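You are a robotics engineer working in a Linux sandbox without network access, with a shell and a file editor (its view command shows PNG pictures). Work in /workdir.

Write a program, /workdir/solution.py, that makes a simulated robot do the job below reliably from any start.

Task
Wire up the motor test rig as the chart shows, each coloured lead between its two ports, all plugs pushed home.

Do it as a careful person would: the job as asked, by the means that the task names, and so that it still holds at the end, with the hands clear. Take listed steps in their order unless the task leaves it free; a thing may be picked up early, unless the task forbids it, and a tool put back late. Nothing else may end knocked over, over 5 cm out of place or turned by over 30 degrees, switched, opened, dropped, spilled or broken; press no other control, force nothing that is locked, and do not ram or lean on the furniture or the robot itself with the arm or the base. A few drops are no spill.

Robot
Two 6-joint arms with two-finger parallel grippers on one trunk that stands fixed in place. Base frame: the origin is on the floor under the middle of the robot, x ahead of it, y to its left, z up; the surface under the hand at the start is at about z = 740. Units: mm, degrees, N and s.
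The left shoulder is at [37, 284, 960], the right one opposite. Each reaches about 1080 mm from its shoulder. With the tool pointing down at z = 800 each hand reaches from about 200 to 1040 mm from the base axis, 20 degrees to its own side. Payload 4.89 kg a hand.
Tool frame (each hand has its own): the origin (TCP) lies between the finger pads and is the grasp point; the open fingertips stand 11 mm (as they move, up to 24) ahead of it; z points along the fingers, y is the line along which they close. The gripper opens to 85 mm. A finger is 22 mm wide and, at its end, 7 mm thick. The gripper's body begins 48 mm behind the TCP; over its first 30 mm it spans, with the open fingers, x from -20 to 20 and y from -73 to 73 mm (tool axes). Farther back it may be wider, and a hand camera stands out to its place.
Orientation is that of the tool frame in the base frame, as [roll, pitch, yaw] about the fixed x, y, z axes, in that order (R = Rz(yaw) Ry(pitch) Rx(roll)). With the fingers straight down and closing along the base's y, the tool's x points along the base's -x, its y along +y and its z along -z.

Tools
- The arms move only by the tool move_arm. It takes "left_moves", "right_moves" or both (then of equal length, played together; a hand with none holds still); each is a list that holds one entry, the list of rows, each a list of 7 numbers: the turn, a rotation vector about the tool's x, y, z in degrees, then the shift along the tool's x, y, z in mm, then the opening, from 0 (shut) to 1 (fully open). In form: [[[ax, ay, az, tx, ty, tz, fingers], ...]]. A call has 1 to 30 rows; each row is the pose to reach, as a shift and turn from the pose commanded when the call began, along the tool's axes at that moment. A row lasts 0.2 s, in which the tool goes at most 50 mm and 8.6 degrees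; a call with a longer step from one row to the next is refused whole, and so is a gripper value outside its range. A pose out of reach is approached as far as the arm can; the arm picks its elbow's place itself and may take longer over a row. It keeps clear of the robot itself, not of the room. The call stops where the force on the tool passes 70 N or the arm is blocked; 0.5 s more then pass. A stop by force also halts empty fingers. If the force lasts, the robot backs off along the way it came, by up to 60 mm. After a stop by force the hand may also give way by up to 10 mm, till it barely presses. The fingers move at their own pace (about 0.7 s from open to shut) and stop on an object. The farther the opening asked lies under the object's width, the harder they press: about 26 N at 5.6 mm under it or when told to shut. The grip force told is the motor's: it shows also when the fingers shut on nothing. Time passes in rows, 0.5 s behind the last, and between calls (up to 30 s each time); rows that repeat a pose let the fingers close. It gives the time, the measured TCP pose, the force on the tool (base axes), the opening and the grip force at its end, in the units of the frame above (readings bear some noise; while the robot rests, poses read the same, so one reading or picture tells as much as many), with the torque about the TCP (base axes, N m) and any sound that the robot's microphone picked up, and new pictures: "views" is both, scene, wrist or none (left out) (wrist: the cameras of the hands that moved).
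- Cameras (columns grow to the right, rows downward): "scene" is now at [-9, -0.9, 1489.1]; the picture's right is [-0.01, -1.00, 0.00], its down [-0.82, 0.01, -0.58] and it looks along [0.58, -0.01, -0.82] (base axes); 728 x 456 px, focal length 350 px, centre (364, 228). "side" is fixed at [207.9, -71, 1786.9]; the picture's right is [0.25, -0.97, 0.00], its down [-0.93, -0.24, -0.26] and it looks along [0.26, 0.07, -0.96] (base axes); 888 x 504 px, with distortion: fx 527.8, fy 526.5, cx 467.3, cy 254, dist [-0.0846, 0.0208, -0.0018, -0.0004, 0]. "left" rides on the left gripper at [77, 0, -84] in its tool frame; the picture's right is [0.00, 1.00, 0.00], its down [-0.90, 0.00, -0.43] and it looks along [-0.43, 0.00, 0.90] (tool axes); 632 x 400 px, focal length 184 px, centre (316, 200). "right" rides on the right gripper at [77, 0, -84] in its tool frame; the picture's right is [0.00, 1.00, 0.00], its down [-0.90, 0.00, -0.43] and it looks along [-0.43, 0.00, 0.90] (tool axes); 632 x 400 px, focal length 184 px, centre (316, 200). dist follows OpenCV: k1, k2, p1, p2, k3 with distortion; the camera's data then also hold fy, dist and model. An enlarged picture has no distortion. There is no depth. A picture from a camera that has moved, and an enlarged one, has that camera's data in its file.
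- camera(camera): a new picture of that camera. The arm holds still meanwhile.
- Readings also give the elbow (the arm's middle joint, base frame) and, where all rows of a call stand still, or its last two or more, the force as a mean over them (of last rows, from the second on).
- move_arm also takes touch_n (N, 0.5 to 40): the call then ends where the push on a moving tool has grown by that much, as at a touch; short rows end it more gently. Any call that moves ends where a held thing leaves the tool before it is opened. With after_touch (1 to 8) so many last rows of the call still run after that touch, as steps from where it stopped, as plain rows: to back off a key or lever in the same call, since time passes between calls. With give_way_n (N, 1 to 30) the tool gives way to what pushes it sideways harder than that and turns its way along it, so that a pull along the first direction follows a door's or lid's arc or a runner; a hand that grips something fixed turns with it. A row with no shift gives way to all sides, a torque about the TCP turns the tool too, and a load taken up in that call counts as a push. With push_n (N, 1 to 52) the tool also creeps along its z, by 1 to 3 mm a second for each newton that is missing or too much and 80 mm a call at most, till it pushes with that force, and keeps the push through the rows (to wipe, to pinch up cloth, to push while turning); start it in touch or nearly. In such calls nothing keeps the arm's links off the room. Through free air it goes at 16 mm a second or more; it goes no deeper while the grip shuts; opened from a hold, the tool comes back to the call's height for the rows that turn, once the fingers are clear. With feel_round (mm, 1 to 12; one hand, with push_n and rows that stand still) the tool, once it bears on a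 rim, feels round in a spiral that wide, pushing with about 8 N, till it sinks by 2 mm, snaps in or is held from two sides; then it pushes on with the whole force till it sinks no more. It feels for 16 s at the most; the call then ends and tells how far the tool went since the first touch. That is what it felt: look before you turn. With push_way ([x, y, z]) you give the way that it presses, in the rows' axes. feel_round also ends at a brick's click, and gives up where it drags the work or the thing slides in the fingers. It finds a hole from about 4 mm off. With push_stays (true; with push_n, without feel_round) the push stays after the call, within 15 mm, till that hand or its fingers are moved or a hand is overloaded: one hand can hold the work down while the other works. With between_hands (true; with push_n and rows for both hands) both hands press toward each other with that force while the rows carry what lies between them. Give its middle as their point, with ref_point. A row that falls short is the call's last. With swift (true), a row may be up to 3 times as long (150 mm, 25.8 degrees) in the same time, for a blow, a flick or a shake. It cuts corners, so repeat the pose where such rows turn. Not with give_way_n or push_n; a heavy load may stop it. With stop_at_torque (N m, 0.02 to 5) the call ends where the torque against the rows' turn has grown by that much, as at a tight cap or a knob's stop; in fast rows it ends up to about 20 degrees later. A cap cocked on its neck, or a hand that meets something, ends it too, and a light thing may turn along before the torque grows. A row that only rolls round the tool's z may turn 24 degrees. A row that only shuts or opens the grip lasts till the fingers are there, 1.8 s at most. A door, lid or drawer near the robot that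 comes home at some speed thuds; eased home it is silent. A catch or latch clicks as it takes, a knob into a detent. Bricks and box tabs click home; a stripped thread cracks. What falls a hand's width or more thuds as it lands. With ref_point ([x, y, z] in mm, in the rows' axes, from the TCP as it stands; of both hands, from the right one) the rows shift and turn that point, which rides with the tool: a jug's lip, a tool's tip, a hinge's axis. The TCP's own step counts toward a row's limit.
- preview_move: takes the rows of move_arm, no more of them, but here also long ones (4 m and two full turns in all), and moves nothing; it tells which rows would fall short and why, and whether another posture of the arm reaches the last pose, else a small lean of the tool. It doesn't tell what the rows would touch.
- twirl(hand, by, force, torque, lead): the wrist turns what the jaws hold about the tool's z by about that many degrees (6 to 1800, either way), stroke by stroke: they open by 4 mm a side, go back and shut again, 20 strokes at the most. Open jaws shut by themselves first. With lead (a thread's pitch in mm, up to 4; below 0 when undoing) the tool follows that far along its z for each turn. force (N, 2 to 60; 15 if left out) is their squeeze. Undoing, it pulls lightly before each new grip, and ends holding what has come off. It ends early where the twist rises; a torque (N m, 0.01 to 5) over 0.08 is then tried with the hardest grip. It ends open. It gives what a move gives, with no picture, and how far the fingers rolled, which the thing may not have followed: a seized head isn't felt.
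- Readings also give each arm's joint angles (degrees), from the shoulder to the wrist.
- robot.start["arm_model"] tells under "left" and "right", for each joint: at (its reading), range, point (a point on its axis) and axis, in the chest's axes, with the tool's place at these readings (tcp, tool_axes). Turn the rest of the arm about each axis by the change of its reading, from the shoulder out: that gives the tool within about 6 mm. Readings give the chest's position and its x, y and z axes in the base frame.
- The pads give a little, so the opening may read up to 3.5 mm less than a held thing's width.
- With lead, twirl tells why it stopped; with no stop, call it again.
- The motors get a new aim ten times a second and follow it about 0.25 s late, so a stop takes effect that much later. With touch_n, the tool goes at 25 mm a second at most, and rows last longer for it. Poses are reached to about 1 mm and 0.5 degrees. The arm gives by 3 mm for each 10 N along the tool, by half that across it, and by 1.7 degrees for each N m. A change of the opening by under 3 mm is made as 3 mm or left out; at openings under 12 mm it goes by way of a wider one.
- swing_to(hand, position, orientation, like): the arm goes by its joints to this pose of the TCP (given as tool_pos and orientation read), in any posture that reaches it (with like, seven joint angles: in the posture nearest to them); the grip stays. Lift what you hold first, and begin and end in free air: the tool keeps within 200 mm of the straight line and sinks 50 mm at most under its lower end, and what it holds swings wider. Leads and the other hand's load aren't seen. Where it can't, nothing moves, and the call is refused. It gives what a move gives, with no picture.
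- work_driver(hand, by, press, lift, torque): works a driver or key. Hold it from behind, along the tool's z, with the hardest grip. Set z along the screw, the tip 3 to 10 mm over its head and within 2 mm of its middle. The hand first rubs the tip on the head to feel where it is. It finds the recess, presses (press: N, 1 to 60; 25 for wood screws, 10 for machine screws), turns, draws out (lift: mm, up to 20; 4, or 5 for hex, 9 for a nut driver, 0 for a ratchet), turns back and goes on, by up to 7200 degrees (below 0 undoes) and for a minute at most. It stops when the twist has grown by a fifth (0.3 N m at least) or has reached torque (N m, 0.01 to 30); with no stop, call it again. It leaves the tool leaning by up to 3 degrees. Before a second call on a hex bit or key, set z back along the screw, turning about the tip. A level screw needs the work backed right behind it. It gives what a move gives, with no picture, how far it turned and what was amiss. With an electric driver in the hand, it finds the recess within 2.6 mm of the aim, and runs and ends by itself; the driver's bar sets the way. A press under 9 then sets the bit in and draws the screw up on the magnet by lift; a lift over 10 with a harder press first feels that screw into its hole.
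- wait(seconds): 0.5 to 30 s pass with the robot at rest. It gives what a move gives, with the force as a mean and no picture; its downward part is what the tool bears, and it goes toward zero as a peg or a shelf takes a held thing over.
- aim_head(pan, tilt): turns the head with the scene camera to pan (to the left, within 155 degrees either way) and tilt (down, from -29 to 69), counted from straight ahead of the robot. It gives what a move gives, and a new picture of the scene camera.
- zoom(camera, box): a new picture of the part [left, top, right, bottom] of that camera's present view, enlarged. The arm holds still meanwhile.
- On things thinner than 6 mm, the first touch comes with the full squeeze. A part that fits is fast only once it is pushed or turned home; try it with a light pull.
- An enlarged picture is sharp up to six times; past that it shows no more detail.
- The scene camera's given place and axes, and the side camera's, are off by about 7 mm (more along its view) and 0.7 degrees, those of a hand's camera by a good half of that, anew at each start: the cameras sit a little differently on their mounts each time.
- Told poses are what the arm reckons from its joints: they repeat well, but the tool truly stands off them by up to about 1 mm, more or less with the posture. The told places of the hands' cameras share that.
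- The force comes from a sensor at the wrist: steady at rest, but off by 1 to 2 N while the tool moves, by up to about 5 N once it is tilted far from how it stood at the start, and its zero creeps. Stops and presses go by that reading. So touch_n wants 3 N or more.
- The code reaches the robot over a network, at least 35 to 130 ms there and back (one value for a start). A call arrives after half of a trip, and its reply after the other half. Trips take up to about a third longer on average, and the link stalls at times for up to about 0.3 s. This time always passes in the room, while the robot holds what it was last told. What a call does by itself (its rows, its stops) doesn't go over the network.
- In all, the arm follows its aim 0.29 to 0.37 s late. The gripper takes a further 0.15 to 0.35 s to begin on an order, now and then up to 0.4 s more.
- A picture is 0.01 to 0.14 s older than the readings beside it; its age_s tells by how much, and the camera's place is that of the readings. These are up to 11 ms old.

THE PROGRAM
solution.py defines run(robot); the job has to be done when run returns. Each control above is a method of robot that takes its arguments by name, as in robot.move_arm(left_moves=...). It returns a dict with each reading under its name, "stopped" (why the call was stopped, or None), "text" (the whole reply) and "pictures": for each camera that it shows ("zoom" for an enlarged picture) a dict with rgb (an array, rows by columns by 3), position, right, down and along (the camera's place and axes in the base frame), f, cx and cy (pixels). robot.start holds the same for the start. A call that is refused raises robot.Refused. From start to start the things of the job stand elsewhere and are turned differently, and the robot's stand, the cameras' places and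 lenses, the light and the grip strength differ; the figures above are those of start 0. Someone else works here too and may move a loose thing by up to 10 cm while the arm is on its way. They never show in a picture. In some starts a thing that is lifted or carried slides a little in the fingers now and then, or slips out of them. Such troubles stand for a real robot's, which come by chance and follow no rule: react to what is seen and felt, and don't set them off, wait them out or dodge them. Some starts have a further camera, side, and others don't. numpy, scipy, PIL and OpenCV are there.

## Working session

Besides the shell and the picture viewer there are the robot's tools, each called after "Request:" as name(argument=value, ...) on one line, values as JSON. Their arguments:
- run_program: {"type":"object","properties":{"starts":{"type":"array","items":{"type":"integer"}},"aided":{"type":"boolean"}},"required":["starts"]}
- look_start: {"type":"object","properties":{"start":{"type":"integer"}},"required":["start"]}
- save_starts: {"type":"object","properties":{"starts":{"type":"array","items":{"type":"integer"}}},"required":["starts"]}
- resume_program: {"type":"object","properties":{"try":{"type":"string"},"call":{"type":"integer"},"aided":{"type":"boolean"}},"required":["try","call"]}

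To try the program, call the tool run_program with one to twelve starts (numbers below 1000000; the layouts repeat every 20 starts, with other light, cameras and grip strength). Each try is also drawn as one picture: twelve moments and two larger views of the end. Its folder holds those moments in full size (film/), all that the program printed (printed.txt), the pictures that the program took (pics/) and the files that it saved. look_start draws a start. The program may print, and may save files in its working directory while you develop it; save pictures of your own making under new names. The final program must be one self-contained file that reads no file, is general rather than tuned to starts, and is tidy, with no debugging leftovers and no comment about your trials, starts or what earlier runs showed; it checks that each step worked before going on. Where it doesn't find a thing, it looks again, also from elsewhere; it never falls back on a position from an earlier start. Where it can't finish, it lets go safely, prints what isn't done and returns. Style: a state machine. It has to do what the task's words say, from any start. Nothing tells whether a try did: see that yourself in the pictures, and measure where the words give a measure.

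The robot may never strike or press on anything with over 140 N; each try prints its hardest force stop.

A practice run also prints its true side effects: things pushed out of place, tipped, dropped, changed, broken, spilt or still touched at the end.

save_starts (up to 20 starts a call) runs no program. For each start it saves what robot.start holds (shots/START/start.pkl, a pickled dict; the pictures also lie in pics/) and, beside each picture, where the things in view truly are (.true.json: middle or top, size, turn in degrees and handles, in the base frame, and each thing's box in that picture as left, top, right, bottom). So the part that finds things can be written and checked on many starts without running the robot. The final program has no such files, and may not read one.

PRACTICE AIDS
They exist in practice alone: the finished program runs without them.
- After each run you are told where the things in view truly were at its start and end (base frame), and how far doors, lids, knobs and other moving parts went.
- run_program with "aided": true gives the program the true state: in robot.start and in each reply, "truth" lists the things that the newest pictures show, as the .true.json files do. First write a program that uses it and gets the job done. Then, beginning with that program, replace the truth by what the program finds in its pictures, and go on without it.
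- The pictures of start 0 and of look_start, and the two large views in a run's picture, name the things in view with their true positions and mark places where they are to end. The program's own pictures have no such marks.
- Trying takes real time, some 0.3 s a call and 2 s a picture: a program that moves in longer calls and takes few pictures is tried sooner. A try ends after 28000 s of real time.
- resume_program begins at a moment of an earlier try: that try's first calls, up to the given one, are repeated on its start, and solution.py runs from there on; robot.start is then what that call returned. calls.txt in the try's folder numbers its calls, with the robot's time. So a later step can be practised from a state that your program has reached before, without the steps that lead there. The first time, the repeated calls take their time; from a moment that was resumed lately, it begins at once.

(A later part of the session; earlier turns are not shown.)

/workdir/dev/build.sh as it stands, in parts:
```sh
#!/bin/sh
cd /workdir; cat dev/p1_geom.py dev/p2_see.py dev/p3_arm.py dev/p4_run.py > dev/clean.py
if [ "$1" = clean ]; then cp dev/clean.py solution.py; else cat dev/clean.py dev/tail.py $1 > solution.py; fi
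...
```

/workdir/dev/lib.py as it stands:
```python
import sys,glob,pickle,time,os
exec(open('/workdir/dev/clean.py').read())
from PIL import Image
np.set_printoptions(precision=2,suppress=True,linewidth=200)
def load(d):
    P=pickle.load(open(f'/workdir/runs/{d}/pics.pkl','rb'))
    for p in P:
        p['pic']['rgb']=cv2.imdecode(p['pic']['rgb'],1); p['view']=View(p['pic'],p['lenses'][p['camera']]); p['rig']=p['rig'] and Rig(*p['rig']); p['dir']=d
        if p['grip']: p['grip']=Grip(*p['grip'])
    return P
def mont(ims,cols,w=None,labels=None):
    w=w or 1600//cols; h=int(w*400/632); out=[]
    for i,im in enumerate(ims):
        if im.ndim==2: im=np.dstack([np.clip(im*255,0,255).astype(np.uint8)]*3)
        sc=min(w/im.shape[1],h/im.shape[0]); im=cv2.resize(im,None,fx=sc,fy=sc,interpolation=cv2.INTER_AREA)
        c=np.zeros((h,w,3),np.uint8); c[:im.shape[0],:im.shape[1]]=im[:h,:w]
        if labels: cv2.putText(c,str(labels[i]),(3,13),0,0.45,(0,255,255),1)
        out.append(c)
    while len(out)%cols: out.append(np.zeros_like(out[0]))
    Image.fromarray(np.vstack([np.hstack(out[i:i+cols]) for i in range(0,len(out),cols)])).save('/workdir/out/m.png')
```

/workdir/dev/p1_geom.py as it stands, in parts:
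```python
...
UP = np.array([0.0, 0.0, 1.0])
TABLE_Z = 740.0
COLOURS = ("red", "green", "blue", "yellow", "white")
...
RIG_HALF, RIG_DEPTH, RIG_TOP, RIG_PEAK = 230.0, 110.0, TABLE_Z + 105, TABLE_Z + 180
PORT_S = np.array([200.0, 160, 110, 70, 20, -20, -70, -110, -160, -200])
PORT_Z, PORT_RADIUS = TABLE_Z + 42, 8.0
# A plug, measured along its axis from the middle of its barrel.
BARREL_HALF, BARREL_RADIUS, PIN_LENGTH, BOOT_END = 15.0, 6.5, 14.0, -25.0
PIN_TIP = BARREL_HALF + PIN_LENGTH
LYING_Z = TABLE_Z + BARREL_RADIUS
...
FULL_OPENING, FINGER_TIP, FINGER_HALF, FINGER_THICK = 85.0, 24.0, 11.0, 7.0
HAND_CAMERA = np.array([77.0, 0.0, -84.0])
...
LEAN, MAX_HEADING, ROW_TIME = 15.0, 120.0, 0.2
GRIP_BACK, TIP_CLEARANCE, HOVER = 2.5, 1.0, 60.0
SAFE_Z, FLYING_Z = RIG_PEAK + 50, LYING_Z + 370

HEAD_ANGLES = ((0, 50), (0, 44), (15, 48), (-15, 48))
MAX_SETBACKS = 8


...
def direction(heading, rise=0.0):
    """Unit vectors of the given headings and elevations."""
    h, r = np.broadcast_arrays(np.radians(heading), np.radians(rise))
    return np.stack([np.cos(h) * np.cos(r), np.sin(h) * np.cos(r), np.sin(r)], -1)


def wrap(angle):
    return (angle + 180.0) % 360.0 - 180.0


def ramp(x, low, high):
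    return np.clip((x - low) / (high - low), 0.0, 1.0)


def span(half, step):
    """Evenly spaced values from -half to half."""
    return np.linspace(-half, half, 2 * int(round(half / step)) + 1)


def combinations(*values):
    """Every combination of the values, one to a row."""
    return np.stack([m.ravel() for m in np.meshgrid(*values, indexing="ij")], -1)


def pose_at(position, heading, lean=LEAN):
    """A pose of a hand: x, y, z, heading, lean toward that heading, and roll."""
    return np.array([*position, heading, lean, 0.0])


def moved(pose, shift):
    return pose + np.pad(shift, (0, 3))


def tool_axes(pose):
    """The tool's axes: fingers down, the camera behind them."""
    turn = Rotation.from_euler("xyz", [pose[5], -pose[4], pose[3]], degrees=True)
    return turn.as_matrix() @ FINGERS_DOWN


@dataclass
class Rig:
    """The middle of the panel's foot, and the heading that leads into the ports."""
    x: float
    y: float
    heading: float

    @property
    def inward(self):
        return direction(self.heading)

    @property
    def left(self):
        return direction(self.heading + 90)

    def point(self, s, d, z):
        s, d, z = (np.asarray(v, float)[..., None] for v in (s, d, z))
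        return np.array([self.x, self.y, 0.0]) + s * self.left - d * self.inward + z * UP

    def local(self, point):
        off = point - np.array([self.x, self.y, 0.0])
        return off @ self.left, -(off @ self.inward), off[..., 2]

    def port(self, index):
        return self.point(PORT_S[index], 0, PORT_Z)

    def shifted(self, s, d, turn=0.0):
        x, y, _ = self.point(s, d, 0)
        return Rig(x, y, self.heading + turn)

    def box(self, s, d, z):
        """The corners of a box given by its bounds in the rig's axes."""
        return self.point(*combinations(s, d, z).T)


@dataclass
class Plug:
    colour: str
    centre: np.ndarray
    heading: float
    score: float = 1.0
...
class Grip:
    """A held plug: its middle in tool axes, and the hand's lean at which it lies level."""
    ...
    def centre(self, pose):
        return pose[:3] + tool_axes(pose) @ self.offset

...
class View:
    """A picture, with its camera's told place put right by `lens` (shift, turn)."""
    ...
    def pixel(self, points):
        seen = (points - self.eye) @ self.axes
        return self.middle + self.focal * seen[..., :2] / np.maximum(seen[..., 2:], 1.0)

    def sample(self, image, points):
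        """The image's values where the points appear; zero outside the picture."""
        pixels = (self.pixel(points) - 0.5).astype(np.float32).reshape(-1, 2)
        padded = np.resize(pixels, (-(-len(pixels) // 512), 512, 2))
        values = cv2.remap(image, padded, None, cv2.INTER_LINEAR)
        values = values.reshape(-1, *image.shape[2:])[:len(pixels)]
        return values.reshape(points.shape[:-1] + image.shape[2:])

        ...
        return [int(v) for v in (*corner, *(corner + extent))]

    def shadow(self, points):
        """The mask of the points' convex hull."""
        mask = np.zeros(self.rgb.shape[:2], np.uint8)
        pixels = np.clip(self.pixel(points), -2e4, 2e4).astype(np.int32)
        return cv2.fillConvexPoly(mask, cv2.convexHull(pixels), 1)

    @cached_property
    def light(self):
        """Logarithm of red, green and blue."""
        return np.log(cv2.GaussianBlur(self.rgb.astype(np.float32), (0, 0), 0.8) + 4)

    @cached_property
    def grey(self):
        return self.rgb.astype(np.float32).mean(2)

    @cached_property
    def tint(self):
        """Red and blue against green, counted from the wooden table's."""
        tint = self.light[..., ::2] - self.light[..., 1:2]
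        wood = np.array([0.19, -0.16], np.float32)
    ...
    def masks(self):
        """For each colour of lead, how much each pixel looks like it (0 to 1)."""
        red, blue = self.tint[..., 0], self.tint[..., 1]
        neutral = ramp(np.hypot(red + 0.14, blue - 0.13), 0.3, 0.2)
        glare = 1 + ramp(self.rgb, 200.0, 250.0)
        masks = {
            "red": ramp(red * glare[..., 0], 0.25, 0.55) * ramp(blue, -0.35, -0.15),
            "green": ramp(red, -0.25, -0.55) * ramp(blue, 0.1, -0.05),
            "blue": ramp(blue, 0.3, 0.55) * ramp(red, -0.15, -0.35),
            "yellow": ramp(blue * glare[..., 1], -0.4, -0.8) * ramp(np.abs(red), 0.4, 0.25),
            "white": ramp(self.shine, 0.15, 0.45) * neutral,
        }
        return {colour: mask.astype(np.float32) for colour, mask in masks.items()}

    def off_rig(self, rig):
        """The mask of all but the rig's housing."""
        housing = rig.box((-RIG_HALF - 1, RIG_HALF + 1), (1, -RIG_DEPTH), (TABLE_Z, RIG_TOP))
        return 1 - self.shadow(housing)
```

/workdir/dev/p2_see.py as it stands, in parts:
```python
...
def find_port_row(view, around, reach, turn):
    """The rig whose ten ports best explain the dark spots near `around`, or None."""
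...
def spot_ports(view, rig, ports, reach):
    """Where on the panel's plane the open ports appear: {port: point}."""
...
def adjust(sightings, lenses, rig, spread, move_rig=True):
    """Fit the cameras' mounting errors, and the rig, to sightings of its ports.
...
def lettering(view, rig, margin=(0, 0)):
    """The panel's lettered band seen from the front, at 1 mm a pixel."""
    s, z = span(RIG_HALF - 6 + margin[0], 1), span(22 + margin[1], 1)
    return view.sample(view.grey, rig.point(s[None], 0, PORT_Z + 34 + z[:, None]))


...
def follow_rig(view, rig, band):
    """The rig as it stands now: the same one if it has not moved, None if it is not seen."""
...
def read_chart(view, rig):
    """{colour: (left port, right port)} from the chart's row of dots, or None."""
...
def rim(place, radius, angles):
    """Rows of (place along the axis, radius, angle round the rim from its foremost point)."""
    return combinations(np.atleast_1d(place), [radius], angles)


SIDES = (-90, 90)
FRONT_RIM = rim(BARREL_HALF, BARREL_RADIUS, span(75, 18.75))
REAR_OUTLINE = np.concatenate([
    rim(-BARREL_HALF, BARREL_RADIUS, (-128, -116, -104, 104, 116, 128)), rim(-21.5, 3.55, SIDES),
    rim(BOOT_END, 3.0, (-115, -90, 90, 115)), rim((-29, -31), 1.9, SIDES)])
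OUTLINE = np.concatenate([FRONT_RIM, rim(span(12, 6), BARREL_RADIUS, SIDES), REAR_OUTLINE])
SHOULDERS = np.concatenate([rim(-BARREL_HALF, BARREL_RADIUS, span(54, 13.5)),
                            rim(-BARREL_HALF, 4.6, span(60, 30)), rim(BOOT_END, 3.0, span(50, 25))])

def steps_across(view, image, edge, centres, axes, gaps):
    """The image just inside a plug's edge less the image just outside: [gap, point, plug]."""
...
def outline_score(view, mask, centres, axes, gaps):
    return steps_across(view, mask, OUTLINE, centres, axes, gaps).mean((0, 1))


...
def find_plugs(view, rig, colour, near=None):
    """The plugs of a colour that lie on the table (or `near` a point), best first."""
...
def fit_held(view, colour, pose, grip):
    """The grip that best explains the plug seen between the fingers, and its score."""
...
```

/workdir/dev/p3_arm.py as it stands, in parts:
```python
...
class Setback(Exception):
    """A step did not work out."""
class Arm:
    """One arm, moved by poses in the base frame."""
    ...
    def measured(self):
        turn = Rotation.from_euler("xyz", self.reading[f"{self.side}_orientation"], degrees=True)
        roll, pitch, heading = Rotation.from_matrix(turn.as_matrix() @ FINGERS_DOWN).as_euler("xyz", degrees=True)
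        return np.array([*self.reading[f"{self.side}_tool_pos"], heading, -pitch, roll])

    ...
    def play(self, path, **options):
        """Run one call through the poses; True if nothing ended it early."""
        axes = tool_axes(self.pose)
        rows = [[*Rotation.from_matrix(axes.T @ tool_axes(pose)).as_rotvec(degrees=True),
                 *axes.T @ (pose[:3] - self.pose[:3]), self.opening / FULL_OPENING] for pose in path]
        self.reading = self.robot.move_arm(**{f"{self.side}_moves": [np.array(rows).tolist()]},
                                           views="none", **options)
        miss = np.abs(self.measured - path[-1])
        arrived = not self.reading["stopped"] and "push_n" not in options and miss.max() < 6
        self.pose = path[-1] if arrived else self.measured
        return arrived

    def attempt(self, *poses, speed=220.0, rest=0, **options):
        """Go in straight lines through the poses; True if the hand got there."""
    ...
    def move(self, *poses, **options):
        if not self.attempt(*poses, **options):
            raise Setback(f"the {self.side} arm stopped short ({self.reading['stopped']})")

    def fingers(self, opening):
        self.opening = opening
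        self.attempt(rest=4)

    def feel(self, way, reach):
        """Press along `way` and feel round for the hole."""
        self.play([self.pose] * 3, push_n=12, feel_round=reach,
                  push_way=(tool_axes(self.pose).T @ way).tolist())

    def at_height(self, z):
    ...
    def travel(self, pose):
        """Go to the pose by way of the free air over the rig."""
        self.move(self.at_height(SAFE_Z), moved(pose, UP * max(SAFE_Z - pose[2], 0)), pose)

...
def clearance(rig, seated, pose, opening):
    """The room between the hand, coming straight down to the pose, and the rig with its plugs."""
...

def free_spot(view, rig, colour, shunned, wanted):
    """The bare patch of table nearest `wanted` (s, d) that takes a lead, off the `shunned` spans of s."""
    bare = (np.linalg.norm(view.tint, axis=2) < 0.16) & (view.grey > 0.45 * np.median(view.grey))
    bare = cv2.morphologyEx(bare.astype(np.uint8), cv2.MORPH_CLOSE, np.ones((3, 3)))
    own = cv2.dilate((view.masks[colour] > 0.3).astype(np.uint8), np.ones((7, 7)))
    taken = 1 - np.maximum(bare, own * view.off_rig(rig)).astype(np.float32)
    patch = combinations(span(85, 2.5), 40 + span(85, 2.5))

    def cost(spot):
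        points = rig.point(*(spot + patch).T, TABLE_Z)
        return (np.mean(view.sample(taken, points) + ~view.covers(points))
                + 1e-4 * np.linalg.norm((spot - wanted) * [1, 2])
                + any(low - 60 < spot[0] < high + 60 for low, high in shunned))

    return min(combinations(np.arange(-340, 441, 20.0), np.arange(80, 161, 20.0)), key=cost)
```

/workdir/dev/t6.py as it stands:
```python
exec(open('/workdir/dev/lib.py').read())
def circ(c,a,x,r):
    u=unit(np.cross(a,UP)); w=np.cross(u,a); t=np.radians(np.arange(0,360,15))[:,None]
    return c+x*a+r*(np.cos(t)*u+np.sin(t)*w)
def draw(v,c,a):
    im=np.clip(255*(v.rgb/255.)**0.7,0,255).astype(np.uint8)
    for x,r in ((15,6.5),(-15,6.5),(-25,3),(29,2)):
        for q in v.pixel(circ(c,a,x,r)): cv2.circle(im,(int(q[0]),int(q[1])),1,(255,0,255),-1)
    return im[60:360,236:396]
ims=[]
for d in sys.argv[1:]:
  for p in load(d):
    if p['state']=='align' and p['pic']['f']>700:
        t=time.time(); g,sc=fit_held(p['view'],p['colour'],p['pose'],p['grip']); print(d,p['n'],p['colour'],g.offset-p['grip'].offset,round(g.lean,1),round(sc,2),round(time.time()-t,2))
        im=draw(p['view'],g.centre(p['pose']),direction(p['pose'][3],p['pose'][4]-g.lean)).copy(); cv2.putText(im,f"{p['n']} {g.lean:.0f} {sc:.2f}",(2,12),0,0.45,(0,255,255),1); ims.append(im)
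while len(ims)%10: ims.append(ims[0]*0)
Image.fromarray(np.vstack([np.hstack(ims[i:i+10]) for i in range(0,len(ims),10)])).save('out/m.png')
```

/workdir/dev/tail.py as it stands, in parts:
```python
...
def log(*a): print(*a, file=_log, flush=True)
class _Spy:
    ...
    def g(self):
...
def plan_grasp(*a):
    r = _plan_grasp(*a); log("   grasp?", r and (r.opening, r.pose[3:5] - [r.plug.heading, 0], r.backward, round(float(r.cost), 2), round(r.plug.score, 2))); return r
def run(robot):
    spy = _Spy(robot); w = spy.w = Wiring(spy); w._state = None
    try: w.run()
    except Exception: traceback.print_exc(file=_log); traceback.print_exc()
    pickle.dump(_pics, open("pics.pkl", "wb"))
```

```bash
cd /workdir && python - <<'E'
s=open('dev/p1_geom.py').read()
s=s.replace("15.0, 6.5, 14.0, -25.0","15.0, 6.5, 14.0, -24.3")
s=s.replace('''        glare = 1 + ramp(self.rgb, 200.0, 250.0)
''','''        glare = ramp(self.rgb, 200.0, 250.0)
        blown = glare[..., 1] ** 2 * ramp(blue, 0.03, -0.05) * ramp(red, -0.04, -0.1)
''')
s=s.replace("ramp(red * glare[..., 0], 0.25, 0.55)","ramp(red * (1 + glare[..., 0]), 0.25, 0.55)")
s=s.replace('''"yellow": ramp(blue * glare[..., 1], -0.4, -0.8) * ramp(np.abs(red), 0.4, 0.25),''','''"yellow": np.maximum(ramp(blue, -0.4, -0.8), blown) * ramp(np.abs(red), 0.4, 0.25),''')
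s=s.replace('''GRIP_BACK, TIP_CLEARANCE, HOVER = 2.5, 1.0, 60.0''','''GRIP_BACK, NECK_BACK, TIP_CLEARANCE, HOVER = 2.5, 29.0, 1.0, 60.0''')
s=s.replace("MAX_SETBACKS = 8\n","MAX_SURVEYS, MAX_JOBS_A_LEAD, MAX_PRESSES, MAX_SETBACKS = 6, 16, 4, 40\n")
open('dev/p1_geom.py','w').write(s)

s=open('dev/p2_see.py').read()
s=s.replace("rim(-21.5, 3.55, SIDES)","rim(-21.5, 3.15, SIDES)").replace("rim(BOOT_END, 3.0, (-115","rim(BOOT_END, 2.8, (-115").replace("rim((-29, -31), 1.9, SIDES)","rim((-28, -31), 1.9, SIDES)")
s=s.replace("rim(-BARREL_HALF, 4.6, span(60, 30)), rim(BOOT_END, 3.0, span(50, 25))","rim(-BARREL_HALF, 4.25, span(60, 30)), rim(BOOT_END, 2.8, span(50, 25))")
s+='''

def fit_seated(view, rig, port, colour):
    """How far a plug of the colour stands out from being home in the port, and the score."""
    mask = view.masks[colour]
    if colour == "white":
        panel = rig.point(PORT_S[port] + span(24, 1)[None], 0, PORT_Z - 18 + span(12, 1)[:, None])
        blue = view.light[..., 2] - np.median(view.sample(view.light, panel)[..., 2])
        mask = (ramp(blue, 0.05, 0.25) * view.neutral).astype(np.float32)
    aside, gap = combinations(span(2.5, 0.5), 6 + span(9, 0.25)).T
    centres = rig.point(PORT_S[port] + aside, BARREL_HALF + gap, PORT_Z)
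    axes = np.tile(rig.inward, (len(gap), 1))
    best = outline_score(view, mask, centres, axes, (0.5, 1.0, 1.6)).argmax()
    return float(gap[best]), float(outline_score(view, mask, centres[[best]], axes[:1], (1.6,))[0])
'''
open('dev/p2_see.py','w').write(s)
s=open('dev/p1_geom.py').read()
s=s.replace('''        neutral = ramp(np.hypot(red + 0.14, blue - 0.13), 0.3, 0.2)
''','').replace("* neutral,","* self.neutral,")
s=s.replace('''    @cached_property
    def masks(self):''','''    @cached_property
    def neutral(self):
        return ramp(np.linalg.norm(self.tint - (-0.14, 0.13), axis=2), 0.3, 0.2)

    @cached_property
    def masks(self):''')
open('dev/p1_geom.py','w').write(s)

s=open('dev/p3_arm.py').read()
s=s.replace('''    @property
    def holds_plug(self):
        return self.opening == 0 and abs(self.width - 2 * BARREL_RADIUS) < 2.5
''','''    @property
    def loaded(self):
        return np.linalg.norm(self.reading[f"{self.side}_contact_force"]) > 5

    @property
    def holds_something(self):
        return self.opening == 0 and self.width > 2

    @property
    def holds_barrel(self):
        return self.opening == 0 and abs(self.width - 2 * BARREL_RADIUS - 0.5) < 1.6
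''')
s=s.replace('''        miss = np.abs(self.measured - path[-1])
        arrived = not self.reading["stopped"] and "push_n" not in options and miss.max() < 6
        self.pose = path[-1] if arrived else self.measured
        return arrived
''','''        arrived = not self.reading["stopped"] and np.abs(self.measured - path[-1]).max() < 15
        # Under a load the arm gives, and only then does its aim differ from its reading.
        self.pose = path[-1] if arrived and self.loaded and "push_n" not in options else self.measured
        return arrived
''')
s=s.replace('''    def fingers(self, opening):
        self.opening = opening
        self.attempt(rest=4)
''','''    def fingers(self, opening):
        self.opening = opening
        self.attempt(rest=4)

    def ease(self):
        """Stop pressing on whatever the hand bears on."""
        if np.abs(self.pose - self.measured).max() > 0.5:
            self.attempt(self.measured, speed=20)
''')
a=s.index('@dataclass\nclass Grasp'); b=s.index('def free_spot')
s=s[:a]+'''@dataclass
class Grasp:
    """A rough grasp, by the neck or from the front, only serves to lay the plug out better."""
    plug: Plug
    pose: np.ndarray
    opening: float
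    rough: bool
    cost: float


def plan_grasp(view, rig, seated, plug, failed):
    """The way to take a lying plug that keeps the fingers clearest of all else, or None."""
    frame = np.array([plug.axis, direction(plug.heading + 90), UP])
    own = (view.shadow(plug.centre + combinations((-16, 16), (-7.5, 7.5), (-5, 6)) @ frame)
           | view.shadow(plug.centre + combinations((-46, -15), (-5, 5), (-5, 4)) @ frame))
    clutter = (np.max(list(view.masks.values()), 0) * view.off_rig(rig) * (1 - own)).astype(np.float32)
    holds = ((GRIP_BACK, 0, 0.0), (NECK_BACK, 0, 1.2), (0, 180, 2.0))
    jaws = ((26, 0, 0, 0.0), (20, 0, 0, 0.08), (23, 2, 0, 0.08), (23, -2, 0, 0.08),
            (28, 0, 12, 0.15), (28, 0, -12, 0.15), (32, 0, 24, 0.3), (32, 0, -24, 0.3))
    grasps = []
    for hold, jaw, lean in itertools.product(holds, jaws, (LEAN, 27.0)):
        (back, turn, hold_cost), (opening, aside, skew, jaw_cost) = hold, jaw
        opening -= 6 * (back == NECK_BACK)
        heading = wrap(plug.heading + turn + skew)
        pinch = plug.centre + np.array([-back, aside, 0]) @ frame
        axes = tool_axes(pose_at(pinch, heading, lean))
        lowest = FINGER_TIP * axes[2, 2] - FINGER_HALF * abs(axes[2, 0])
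        rise = TABLE_Z + TIP_CLEARANCE - lowest - LYING_Z
        pose = pose_at(pinch + axes[:, 2] * rise / axes[2, 2], heading, lean)
        room = clearance(rig, seated, pose, opening)
        if room < 3 or abs(heading) > MAX_HEADING:
            continue
        swept = combinations(span(FINGER_HALF + 2, 1.5), span(opening / 2 + FINGER_THICK + 1, 1), [-3])
        swept = pinch + swept @ np.array([direction(heading), direction(heading + 90), UP])
        cost = (hold_cost + jaw_cost + 0.2 * (lean != LEAN) + 0.06 * max(8 - room, 0)
                + 8 * view.sample(clutter, swept).mean()
                + sum(0.7 for place in failed if np.linalg.norm(place - pose[:3]) < 12))
        grasps.append(Grasp(plug, pose, opening, hold_cost > 0, cost))
    return min(grasps, key=lambda grasp: grasp.cost, default=None)


'''+s[b:]
s=s.replace("patch = combinations(span(85, 2.5), 40 + span(85, 2.5))","patch = combinations(span(100, 2.5), 30 + span(80, 2.5))")
s=s.replace("np.arange(-340, 441, 20.0)","np.arange(-340, 461, 20.0)").replace("low - 60 < spot[0] < high + 60","low - 80 < spot[0] < high + 80")
open('dev/p3_arm.py','w').write(s)
E
cat > dev/p4_run.py <<'E'


# ---------------------------------------------------------------- the job

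class State(Enum):
    SURVEY = auto()
    CALIBRATE = auto()
    LOOK = auto()
    CHECK = auto()
    PLAN = auto()
    SEARCH = auto()
    GRASP = auto()
    UNPLUG = auto()
    CARRY = auto()
    ALIGN = auto()
    INSERT = auto()
    PRESS = auto()
    LAY = auto()
    RECOVER = auto()
    DONE = auto()


@dataclass
class Job:
    """Take a plug to a port or, with no port, lay it on the table at `spot` (s, d)."""
    colour: str
    plug: Plug = None
    port: int = None
    spot: tuple = None
    fly: bool = False
    run_in: float = 90.0
    turn: float = 0.0


class Wiring:
    """The state machine.  Each state is the method of its name and returns the next state."""

    def __init__(self, robot):
        self.robot = robot
        self.arms = [Arm(robot, "left"), Arm(robot, "right")]
        self.arm = self.arms[0]
        self.lenses = {camera: np.zeros(6) for camera in ("scene", "left", "right")}
        self.head = self.rig = self.chart = self.band = self.table = None
        self.job = self.grip = self.hole = None
        self.loose = {}         # colour: the plugs that lie on the table
        self.seated = {}        # port: how far its plug stands out
        self.home = set()       # the ports whose plugs were felt or heard to go home
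        self.failed = []        # where grasps have failed
        self.tries = Counter()

    def run(self):
        state = State.SURVEY
        while state is not State.DONE:
            try:
                state = getattr(self, state.name.lower())()
            except (Setback, self.robot.Refused) as trouble:
                print(f"{state.name}: {trouble}")
                state = State.RECOVER if self.may_try("setback", MAX_SETBACKS) else State.DONE
        self.finish()

    def may_try(self, what, limit):
        self.tries[what] += 1
        return self.tries[what] <= limit

    # ------------------------------------------------------------ pictures

    def zoom(self, camera, box):
        picture = self.robot.zoom(camera=camera, box=list(box))["pictures"]["zoom"]
        return View(picture, self.lenses[camera])

    def head_view(self, points):
        return self.zoom("scene", self.head.frame(points))

    def table_view(self):
        return self.head_view(self.rig.box((-390, 550), (-60, 250), [TABLE_Z]))

    def hand_view(self, arm, eye, heading, lean, box):
        """Put the arm's camera at `eye` and take a picture."""
        pose = pose_at(eye, heading, lean)
        pose = moved(pose, -tool_axes(pose) @ HAND_CAMERA)
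        if np.linalg.norm(pose[:3] - arm.pose[:3]) > 250:
            arm.travel(pose)
        else:
            arm.move(pose)
        return self.zoom(arm.side, box)

    def further_views(self):
        """Closer views of the table, first from the head and then from the hands."""
        for s in (0, 400, -300):
            yield self.head_view(self.rig.box((s - 230, s + 230), (-40, 300), [TABLE_Z]))
        for s in (0, 330, -280):
            eye = self.rig.point(s, 300, TABLE_Z + 330)
            yield self.hand_view(self.take_arm(eye), eye, self.rig.heading, 0, (136, 60, 496, 288))

    def sighting(self, camera, view, rig, reach):
        """The ports that the view shows, in the form that `adjust` takes."""
        spots = spot_ports(view, rig, range(len(PORT_S)), reach)
        if len(spots) < 3:
            raise Setback(f"the {camera} camera does not see the ports")
        return camera, view.picture, list(spots), view.pixel(np.array(list(spots.values())))

    # ------------------------------------------------------------ choices

    def open_ports(self, colour):
        """The lead's ports that have no plug yet, the right one first."""
        return [port for port in self.chart[colour][::-1] if port not in self.seated]

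    def waiting(self):
        """The leads still to be wired, from the right."""
        order = sorted(COLOURS, key=lambda colour: -self.chart[colour][1])
        return [colour for colour in order if self.open_ports(colour) and self.tries[colour] <= MAX_JOBS_A_LEAD]

    def colour_for(self, port):
        return next(colour for colour in COLOURS if port in self.chart[colour])

    def loop_span(self, colour):
        """The stretch of the panel in front of which the wired lead will hang."""
        left, right = PORT_S[list(self.chart[colour])]
        return right - 8, left + 25

    def in_loop(self, plug, colour):
        s, d, _ = self.rig.local(plug.centre)
        low, high = self.loop_span(colour)
        return low < s < high and d < 185

    def best_grasp(self, colour):
        """The easiest grasp of the lead's loose plugs, of the right-hand one for choice."""
        grasps = [plan_grasp(self.table, self.rig, self.seated, plug, self.failed) for plug in self.loose[colour]]
        return min(filter(None, grasps), default=None,
                   key=lambda grasp: grasp.cost + 0.004 * self.rig.local(grasp.plug.centre)[0])

    def port_job(self, plug):
        """Wire the plug, flying the lead unless it can be dragged in from the left."""
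        ports = self.open_ports(plug.colour)
        s = min(self.rig.local(other.centre)[0] for other in self.loose[plug.colour])
        fly = len(ports) == 2 and s < max(PORT_S[[ports[0], *self.seated]]) + 70
        return Job(plug.colour, plug, port=ports[0], fly=fly)

    def aside_job(self, plug, wanted_s):
        """Lay the plug on open table, where the leads that are wired earlier will not cover it."""
        colour, ports = plug.colour, self.open_ports(plug.colour)
        if len(ports) == 1:
            return Job(colour, plug, spot=(PORT_S[ports[0]] + 45, 140))
        earlier = itertools.takewhile(lambda other: other != colour, self.waiting())
        s, d = free_spot(self.table, self.rig, colour, [self.loop_span(other) for other in earlier], (wanted_s, 110))
        mate = sum((other.centre - plug.centre) @ direction(plug.heading + 90) for other in self.loose[colour])
        side = 1.0 if mate >= 0 else -1.0
        return Job(colour, plug, spot=(s - 60 * side, d), fly=True, run_in=50 * side)

    def take_arm(self, *points):
        """Choose the arm that is handier for the points, and park the other."""
        self.arm, other = sorted(self.arms, key=lambda arm: max(map(arm.stretch, points)))
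        other.park()
        return self.arm

    # ------------------------------------------------------------ handling

    def park(self):
        for arm in self.arms:
            arm.park()

    def holding(self, s, d, z):
        """The pose that holds the plug level at this place."""
        return self.grip.pose(self.rig.point(s, d, z), self.rig.heading + self.job.turn)

    def bear(self, *poses, **options):
        """Move with the plug, and make sure that it is still held."""
        self.arm.move(*poses, **options)
        if not self.arm.holds_something:
            raise Setback(f"the {self.job.colour} plug slipped out of the fingers")

    def pin_depth(self):
        """How far the pin's tip is past the panel, by the arm's own reading."""
        return (self.grip.centre(self.arm.measured) - self.hole) @ self.rig.inward + PIN_TIP

    def push(self, depth, force):
        """Push on toward that depth of the pin, or until the force is met; True at a snap."""
        shift = (depth - self.pin_depth()) * self.rig.inward
        self.arm.attempt(moved(self.arm.pose, shift), speed=10, touch_n=force)
        return self.arm.heard_snap

    def let_go(self, retreat=0.0):
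        arm = self.arm
        arm.ease()
        arm.fingers(max(arm.opening, 22))
        self.grip = None
        arm.move(moved(arm.pose, 25 * UP - retreat * self.rig.inward),
                 moved(arm.pose, HOVER * UP - 2 * retreat * self.rig.inward), speed=80)

    def take_seated(self, port):
        """Grip the barrel of the plug that is in the port."""
        self.hole = self.rig.port(port)
        arm = self.take_arm(self.hole)
        sine, cosine = np.sin(np.radians(LEAN)), np.cos(np.radians(LEAN))
        self.grip = Grip(np.array([-GRIP_BACK * cosine, 0, 19 + GRIP_BACK * sine]), LEAN)
        pose = self.grip.pose(self.hole - (BARREL_HALF + self.seated[port]) * self.rig.inward, self.rig.heading)
        arm.opening = 23
        arm.travel(moved(pose, HOVER * UP - 10 * self.rig.inward))
        arm.move(moved(pose, 20 * UP), speed=80)
        arm.move(pose, speed=20, touch_n=8)
        arm.fingers(0)
        if not arm.holds_barrel:
            raise Setback(f"the fingers missed the plug in port {port + 1}")

    # ------------------------------------------------------------ states

    def survey(self):
        """Find the rig and read the chart, from another angle at each try."""
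        if not self.may_try("survey", MAX_SURVEYS):
            return State.DONE
        self.park()
        pan, tilt = HEAD_ANGLES[(self.tries["survey"] - 1) % len(HEAD_ANGLES)]
        self.head = View(self.robot.aim_head(pan=pan, tilt=tilt)["pictures"]["scene"], np.zeros(6))
        ahead = Rig(650, 12 * pan, 0)
        view = self.head_view(ahead.box((-480, 480), (-200, 250), [TABLE_Z]))
        self.rig = find_port_row(view, ahead, (250, 250), 30)
        if self.rig is None:
            raise Setback("the rig is not in sight")
        view = self.head_view(self.rig.box((-380, 380), (-130, -330), (TABLE_Z + 90, TABLE_Z + 300)))
        self.chart = read_chart(view, self.rig)
        if self.chart is None:
            raise Setback("the chart could not be read")
        return State.CALIBRATE

    def calibrate(self):
        """Measure the rig's place and the cameras' mounting errors on the row of ports."""
        sightings = []
        for arm in self.arms:
            for turn, lean, height, back in ((35, 30, 150, 180), (-35, 30, 150, 180), (0, 12, 205, 150)):
                heading = self.rig.heading + turn
                eye = self.rig.point(60 * arm.sign, 0, PORT_Z + height) - back * direction(heading)
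                view = self.hand_view(arm, eye, heading, lean, (126, 20, 506, 260))
                rough = find_port_row(view, self.rig, (35, 45), 3) if turn > 0 else None
                sightings.append(self.sighting(arm.side, view, rough or self.rig, 10))
                self.lenses, self.rig, misfit = adjust(sightings, self.lenses, self.rig, (4, 0.5))
                if misfit > 1.0:
                    raise Setback("the pictures disagree about the ports")
            arm.park()
        view = self.table_view()
        sighting = self.sighting("scene", view, find_port_row(view, self.rig, (40, 50), 3) or self.rig, 8)
        self.lenses, _, _ = adjust([sighting], self.lenses, self.rig, (8, 0.8), move_rig=False)
        self.band = lettering(View(view.picture, self.lenses["scene"]), self.rig)
        return State.LOOK

    def look(self):
        """See where the rig stands and where the loose plugs lie."""
        self.park()
        self.table = self.table_view()
        self.rig = follow_rig(self.table, self.rig, self.band) or self.rig
        self.loose = {colour: find_plugs(self.table, self.rig, colour)[:2] for colour in COLOURS}
        return State.CHECK

    def check(self):
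        """See which plugs are in their ports, and whether one of them needs another push."""
        view = self.head_view(self.rig.box((-RIG_HALF, RIG_HALF), (0, 70), [PORT_Z]))
        ports = range(len(PORT_S))
        empty = spot_ports(view, self.rig, ports, 3)
        for port in ports:
            gap, score = fit_seated(view, self.rig, port, self.colour_for(port))
            if score > 0.6:
                self.seated[port] = max(gap, 0.0)
            elif port in empty:
                self.seated.pop(port, None)
            if self.seated.get(port, np.inf) > HOME_GAP:
                self.home.discard(port)
        for port in self.seated:
            if port not in self.home and self.may_try(("press", port), MAX_PRESSES):
                self.job = Job(self.colour_for(port), port=port)
                return State.PRESS
        return State.PLAN

    def plan(self):
        """Choose the next plug to move, and where to."""
        waiting = self.waiting()
        if not waiting:
            return State.DONE
        colour = waiting[0]
        self.tries[colour] += 1
        for other in waiting[1:] if len(self.open_ports(colour)) == 2 else ():
            if any(self.in_loop(plug, colour) for plug in self.loose[other]):
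                grasp = self.best_grasp(other)
                if grasp and self.may_try(("aside", other), 4):
                    self.job = self.aside_job(grasp.plug, PORT_S[self.chart[other][1]] + 260)
                    return State.GRASP
        grasp = self.best_grasp(colour)
        if grasp is None or grasp.cost > MAX_COST:
            self.job = Job(colour)
            return State.SEARCH
        self.job = self.port_job(grasp.plug)
        return State.GRASP

    def search(self):
        """Look closer for a plug that can be taken; failing that, free the lead by its other plug."""
        colour = self.job.colour
        plugged = [port for port in self.chart[colour] if port in self.seated]
        for view in self.further_views():
            self.table = view
            self.loose[colour] = find_plugs(view, self.rig, colour)[:2]
            grasp = self.best_grasp(colour)
            if grasp and (grasp.cost <= MAX_COST or not plugged):
                self.job = self.port_job(grasp.plug)
                return State.GRASP
        self.tries[colour] += 3
        if not plugged:
            raise Setback(f"no {colour} plug can be taken")
        self.job = Job(colour, port=plugged[0])
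        return State.UNPLUG

    def grasp(self):
        """Look at the plug from just over it, then go down and take it."""
        job, plug = self.job, self.job.plug
        goal = self.rig.point(*job.spot, LYING_Z) if job.port is None else self.rig.port(job.port)
        arm = self.take_arm(plug.centre, goal)
        grasp = plan_grasp(self.table, self.rig, self.seated, plug, self.failed)
        arm.opening = grasp.opening
        arm.travel(moved(grasp.pose, HOVER * UP))
        for _ in range(4):
            view = self.zoom(arm.side, (166, 70, 466, 260))
            seen = find_plugs(view, self.rig, job.colour, near=plug.centre)
            plug = min(seen, key=lambda other: np.linalg.norm(other.centre - plug.centre), default=None)
            refined = plug and plan_grasp(view, self.rig, self.seated, plug, self.failed)
            if not refined or np.linalg.norm(plug.centre - job.plug.centre) > 25:
                self.failed.append(grasp.pose[:3])
                raise Setback(f"the {job.colour} plug does not lie as it was seen")
            grasp, hover = refined, moved(refined.pose, HOVER * UP)
            settled = np.abs(hover - arm.pose).max() < 8
            arm.opening = grasp.opening
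            arm.move(hover, speed=80)
            if settled:
                break
        self.failed.append(grasp.pose[:3])
        arm.move(moved(grasp.pose, 22 * UP), speed=80)
        arm.attempt(grasp.pose, speed=20, touch_n=6)
        if arm.measured[2] > grasp.pose[2] + 3:
            raise Setback("the fingers came down on something")
        arm.fingers(0)
        if not (arm.holds_something if grasp.rough else arm.holds_barrel):
            raise Setback(f"the fingers shut to {arm.width} mm, not on the plug")
        self.failed.pop()
        offset = tool_axes(arm.measured).T @ (plug.centre - arm.measured[:3])
        self.grip = Grip(offset * [1, 0, 1], grasp.pose[4])
        if grasp.rough:
            self.job = self.aside_job(plug, self.rig.local(plug.centre)[0])
            if abs(wrap(plug.heading - grasp.pose[3])) > 90:
                self.job.turn = -100 * np.sign(wrap(plug.heading - self.rig.heading))
        return State.CARRY

    def unplug(self):
        """Pull the lead's seated plug, to fly the lead clear and wire it anew."""
        job = self.job
        self.take_seated(job.port)
        self.home.discard(job.port)
        self.bear(moved(self.arm.pose, -30 * self.rig.inward), speed=15)
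        del self.seated[job.port]
        self.job = Job(job.colour, port=self.chart[job.colour][1], fly=True)
        return State.CARRY

    def carry(self):
        """Lift the plug and bring it near its goal, dragging the lead or flying it over the others."""
        arm, job = self.arm, self.job
        s, d, _ = self.rig.local(self.grip.centre(arm.pose))
        goal_s, goal_d = job.spot if job.port is None else (PORT_S[job.port] + 50, 110)
        clear = moved(arm.pose, 15 * UP)
        if job.fly:
            self.bear(clear, moved(clear, 130 * UP - 15 * self.rig.inward), self.holding(s, 105, FLYING_Z), speed=130)
            self.bear(self.holding(goal_s + job.run_in, goal_d, FLYING_Z), speed=100, rest=4)
        else:
            self.bear(clear, self.holding(s, max(d, 75), LYING_Z + 90), speed=110)
        self.bear(self.holding(goal_s, goal_d, LYING_Z + 90), speed=100)
        return State.LAY if job.port is None else State.ALIGN

    def align(self):
        """See how the plug lies in the fingers and where its port is."""
        arm, job = self.arm, self.job
        self.bear(self.holding(PORT_S[job.port] + 50, 125, LYING_Z + 45), speed=100)
        grip, score = fit_held(self.zoom(arm.side, (246, 180, 386, 270)), job.colour, arm.measured, self.grip)
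        if score > 0.45:
            self.grip = grip
        if not 6 < self.grip.lean < 36:
            raise Setback(f"the {job.colour} plug sits askew in the fingers")
        for aside in (30, -30):
            self.bear(self.holding(PORT_S[job.port] + aside, 47, PORT_Z + 80), speed=100)
            view = self.zoom(arm.side, (216, 150, 416, 276))
            for spot in spot_ports(view, self.rig, [job.port], 6).values():
                self.hole = view.eye + (spot - view.eye) * (PORT_Z - view.eye[2]) / (spot[2] - view.eye[2])
                return State.INSERT
        raise Setback(f"port {job.port + 1} is not where it was")

    def insert(self):
        """Set the pin in the port, feeling for the hole if need be, and push the plug home."""
        arm, job = self.arm, self.job
        ready = self.grip.pose(self.hole - (PIN_TIP + 7) * self.rig.inward, self.rig.heading)
        self.bear(moved(ready, 30 * UP - 5 * self.rig.inward), ready, speed=60)
        self.bear(ready)
        snapped = self.push(9, 10)
        if not snapped and self.pin_depth() < 4:
            touched = self.pin_depth()
            arm.feel(self.rig.inward, 6)
            snapped = arm.heard_snap
            if not snapped and self.pin_depth() < touched + 3:
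                raise Setback(f"the {job.colour} plug did not find its port")
        if snapped or self.push(PIN_LENGTH + 6, 24):
            self.home.add(job.port)
        self.seated[job.port] = 0.0
        self.let_go(retreat=5)
        return State.LOOK

    def press(self):
        """Take a plug in its port anew and push it home."""
        port = self.job.port
        self.take_seated(port)
        if self.push(PIN_LENGTH + 8, 27) or self.seated[port] <= HOME_GAP:
            self.home.add(port)
        self.let_go(retreat=5)
        return State.LOOK

    def lay(self):
        """Put the plug down on the table and let go."""
        arm = self.arm
        height = self.grip.centre(arm.pose)[2] - LYING_Z
        arm.attempt(moved(arm.pose, (18 - height) * UP), speed=80)
        arm.attempt(moved(arm.pose, -17 * UP), speed=20, touch_n=5)
        self.let_go()
        return State.LOOK

    def recover(self):
        """Put down what the hand carries, get clear, and look anew."""
        if self.band is None:
            return State.SURVEY
        arm = self.arm
        if self.grip and arm.holds_something and self.job.port not in self.seated:
            s, d, z = self.rig.local(self.grip.centre(arm.measured))
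            arm.attempt(moved(arm.measured, min(d - 65, 0) * self.rig.inward), speed=30)
            if self.job.port is not None:
                arm.attempt(self.holding(s + 30, 130, max(z, PORT_Z + 20)), speed=80)
            return State.LAY
        if arm.pose[2] < SAFE_Z or arm.opening == 0:
            self.let_go()
        return State.LOOK

    def finish(self):
        """Leave the hands empty and clear, and tell what is not done."""
        try:
            if self.recover() is State.LAY:
                self.lay()
            self.park()
        except (Setback, self.robot.Refused) as trouble:
            print(f"The hands could not be parked: {trouble}")
        undone = [colour for colour in COLOURS if not (self.chart and self.home >= set(self.chart[colour]))]
        print(f"Not done: the {', '.join(undone)} lead." if undone else "All five leads are wired and pushed home.")


def run(robot):
    Wiring(robot).run()
E
python - <<'E'
s=open('/workdir/dev/p1_geom.py').read()
s=s.replace("HEAD_ANGLES =","HOME_GAP, MAX_COST = 2.5, 3.0\nHEAD_ANGLES =")
open('/workdir/dev/p1_geom.py','w').write(s)
s=open('/workdir/dev/tail.py').read()
s=s.replace("r.backward,","'rough'*r.rough,")
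s=s.replace('''def run(robot):''','''_fit_seated = fit_seated; _seats = []
def fit_seated(*a):
    r = _fit_seated(*a); _seats.append("%.1f|%.2f" % r)
    if len(_seats) == 10: log("   seats", *_seats); _seats.clear()
    return r
def run(robot):''')
open('/workdir/dev/tail.py','w').write(s)
E
dev/build.sh; python dev/t6.py 010_start3 010_start7 011_start0 011_start3 011_start7 | awk '{print $1,$2,$3,$(NF-2),$(NF-1)}' | paste - - - ; python - <<'E'
exec(open('/workdir/dev/lib.py').read())
for d in ('011_start0','011_start3','011_start7'):
    p=[p for p in load(d) if p['state']=='look'][-1]; v=p['view']
    print([(round(q.score,2),np.array(p['rig'].local(q.centre))) for q in find_plugs(v,p['rig'],'yellow')])
    print(*["%.1f|%.2f"%fit_seated(v,p['rig'],k,c) for k,c in enumerate('yellow red yellow green red blue green white blue white'.split())])
    print(follow_rig(v,p['rig'].shifted(40,-30,8),lettering([q for q in load(d) if q['state']=='look'][0]['view'],p['rig'])),p['rig'])
E
```

```text
1151 dev/clean.py
010_start3 57 white 15.0 0.59	010_start3 77 white 14.5 0.6	010_start3 95 white 19.5 0.56
010_start3 113 white 20.0 0.66	010_start3 133 white 21.0 0.67	010_start3 153 white 23.0 0.68
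010_start3 173 white 24.5 0.7	010_start3 193 white 25.0 0.67	010_start7 46 white 15.0 0.54
010_start7 64 white 15.0 0.54	010_start7 82 white 18.0 0.55	010_start7 100 white 20.5 0.6
010_start7 118 white 22.5 0.57	010_start7 136 white 23.5 0.6	010_start7 154 white 25.0 0.62
010_start7 172 white 25.0 0.6	010_start7 190 white 25.0 0.61	011_start0 46 white 17.5 0.58
011_start0 71 white 16.0 0.57	011_start0 96 blue 19.0 0.78	011_start0 118 blue 19.0 0.78
011_start0 147 green 13.0 0.74	011_start0 168 green 19.0 0.72	011_start0 191 green 15.0 0.7
011_start0 214 green 15.0 0.67	011_start0 239 red 17.0 0.76	011_start0 260 red 15.5 0.71
011_start3 46 white 19.5 0.6	011_start3 74 white 15.0 0.58	011_start3 94 blue 16.0 0.7
011_start3 118 blue 16.0 0.75	011_start3 139 green 15.5 0.79	011_start3 159 green 19.5 0.75
011_start3 184 red 13.0 0.71	011_start3 211 red 19.5 0.74	011_start7 46 white 14.5 0.54
011_start7 67 white 15.0 0.55	011_start7 88 blue 19.5 0.75	011_start7 110 blue 19.0 0.76
011_start7 132 green 19.0 0.76	011_start7 153 green 15.5 0.75	011_start7 178 red 17.0 0.77
011_start7 199 red 18.5 0.79		
[(0.8, array([436.42,  52.9 , 746.5 ])), (0.77, array([328.71,  92.6 , 746.5 ]))]
-3.0|0.00 -1.5|0.89 -3.0|0.00 -2.0|0.81 -1.2|0.84 -1.2|0.87 -1.8|0.67 -1.8|0.74 -1.0|0.89 -1.8|0.80
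Rig(x=np.float64(564.7308741180457), y=np.float64(4.171879409983709), heading=np.float64(-2.329717398039549)) Rig(x=np.float64(564.3612405764717), y=np.float64(4.366849388993248), heading=np.float64(-2.229717398039549))
[(0.71, array([336.51,  84.03, 746.5 ])), (0.69, array([321.14,  98.39, 746.5 ]))]
-3.0|0.00 -1.0|0.89 -3.0|0.00 -1.8|0.71 -1.5|0.82 -1.5|0.86 -2.5|0.75 -2.0|0.82 -2.5|0.88 -2.5|0.89
Rig(x=np.float64(676.4548398314154), y=np.float64(-64.59812584681899), heading=np.float64(9.027254408489071)) Rig(x=np.float64(676.0589366598873), y=np.float64(-64.61476057865819), heading=np.float64(8.827254408489072))
[(0.77, array([386.93,  93.6 , 746.5 ])), (0.74, array([519.33,  66.16, 746.5 ]))]
-3.0|0.00 -1.0|0.91 -3.0|0.00 -1.8|0.77 -1.2|0.88 -1.8|0.87 1.2|0.66 -2.0|0.69 -2.0|0.89 -2.8|0.76
Rig(x=np.float64(726.1383337881635), y=np.float64(34.302355989243836), heading=np.float64(9.337931311594962)) Rig(x=np.float64(725.7038604086625), y=np.float64(34.86189803170551), heading=np.float64(9.237931311594965))
```

```bash
cd /workdir && cat > dev/t8.py <<'E'
exec(open('/workdir/dev/lib.py').read())
good={'011_start0':(96,118,168,214,239,260),'011_start3':(118,139,159,211),'011_start7':(88,110,132,153,178,199)}
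white={'011_start0':(46,71),'011_start3':(46,74),'011_start7':(46,67)}
pit=span(9,1.0)
parts={'rim':rim(-15,6.5,span(54,13.5)),'base':rim(-15,4.25,span(60,30)),'end':rim(-24.3,2.8,span(50,25)),'corner':rim(-15,6.5,(-128,-116,-104,104,116,128)),'bootside':rim((-19.5,),3.47,SIDES),'endside':rim(-24.3,2.8,(-115,-90,90,115)),'endback':rim(-24.3,2.8,(-132,-120,120,132)),'cord':rim(-28,1.9,SIDES)}
print(pit)
for G in (good,white):
  acc={}
  for d,ns in G.items():
    for p in load(d):
      if p['n'] in ns:
        v=p['view']; pose=p['pose']; g=p['grip']; a=direction(pose[3],pose[4]-15); y=tool_axes(pose)[:,1]; m=v.masks[p['colour']]
        tr=combinations(span(6,.1),span(2,.1)); C=g.centre(pose)+np.outer(tr[:,0],a)+np.outer(tr[:,1],y); A=np.tile(a,(len(C),1))
        sc=steps_across(v,m,FRONT_RIM,C,A,(.25,.5)).mean((0,1))+steps_across(v,m,rim(-21,3.2,SIDES),C,A,(.25,.5,1)).mean((0,1))*0.3; c=C[sc.argmax()]
        A=direction(pose[3],pose[4]-15+pit); C=c+15*a-15*A
        for k,e in parts.items():
            acc.setdefault(k+' edge',[]).append(np.tanh(4*np.linalg.norm(steps_across(v,v.light,e,C,A,(.25,.5)),axis=-1)).mean((0,1)))
            if G is good: acc.setdefault(k+' mask',[]).append(steps_across(v,m,e,C,A,(.25,.5)).mean((0,1)))
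  for k,x in acc.items(): print(f'{k:14}',(100*np.mean(x,0)).astype(int))
  print()
E
python dev/t8.py
```

```text
[-9. -8. -7. -6. -5. -4. -3. -2. -1.  0.  1.  2.  3.  4.  5.  6.  7.  8.  9.]
rim edge       [68 67 67 66 63 64 60 57 69 83 61 47 51 42 42 43 44 42 44]
rim mask       [ 3  2  1  1  0  0  0  0  0 -1  0  1  1  0  0  0  0  0  0]
base edge      [53 52 46 56 67 57 42 52 60 48 44 43 45 47 48 49 49 47 49]
base mask      [ 0  0  0  0  0 -1  0  1  1  0  0  0  2  2  3  4  4  4  6]
end edge       [35 37 33 35 35 38 36 37 55 76 55 71 66 57 56 58 57 57 58]
end mask       [ 0  0  0  0  0  0  0 -1  0  0  0  0  0  2  2 19 23 22 21]
corner edge    [70 71 78 90 98 98 99 87 59 30 17 12 12 11 11 11 11 10  9]
corner mask    [36 38 45 61 79 82 60 30  5  0  0  0  0  0  0  0  0  0  0]
bootside edge  [50 62 69 77 80 82 82 89 96 98 99 99 99 98 97 94 91 87 83]
bootside mask  [ 0  3  7 12 16 19 23 43 86 88 83 77 70 63 55 49 45 44 40]
endside edge   [72 77 82 85 88 91 92 92 98 99 98 80 52 42 45 46 49 51 54]
endside mask   [ 4 10 24 36 47 57 62 70 85 91 71 32  7  7 10 13 16 20 24]
endback edge   [61 62 59 69 65 64 64 79 94 99 97 84 82 81 80 78 77 75 73]
endback mask   [ 0  1  3  6 11 13 14 30 69 93 67 46 45 45 44 42 40 37 33]
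cord edge      [58 69 82 60 84 87 95 99 99 99 99 98 96 93 92 89 85 84 82]
cord mask      [ 1  2  1  1  1 12 64 95 95 94 91 85 79 70 60 54 47 42 37]

rim edge       [60 58 60 65 62 57 55 56 60 83 74 50 48 38 29 27 27 26 26]
base edge      [54 50 45 47 59 66 47 39 57 42 27 19 24 28 27 27 29 29 27]
end edge       [23 24 24 24 27 29 30 27 30 60 43 57 53 52 46 45 48 50 48]
corner edge    [65 63 60 63 71 75 74 71 58 37 22 15 11 10 10 11 10  9  9]
bootside edge  [31 37 43 45 44 43 47 51 55 70 77 81 84 85 85 85 78 76 69]
endside edge   [44 43 44 45 44 52 62 57 59 66 70 66 49 31 26 27 28 31 34]
endback edge   [30 31 32 29 38 41 43 41 54 66 75 72 65 60 58 59 61 65 67]
cord edge      [32 34 64 38 67 62 68 76 84 83 80 83 88 91 94 95 95 95 95]
```

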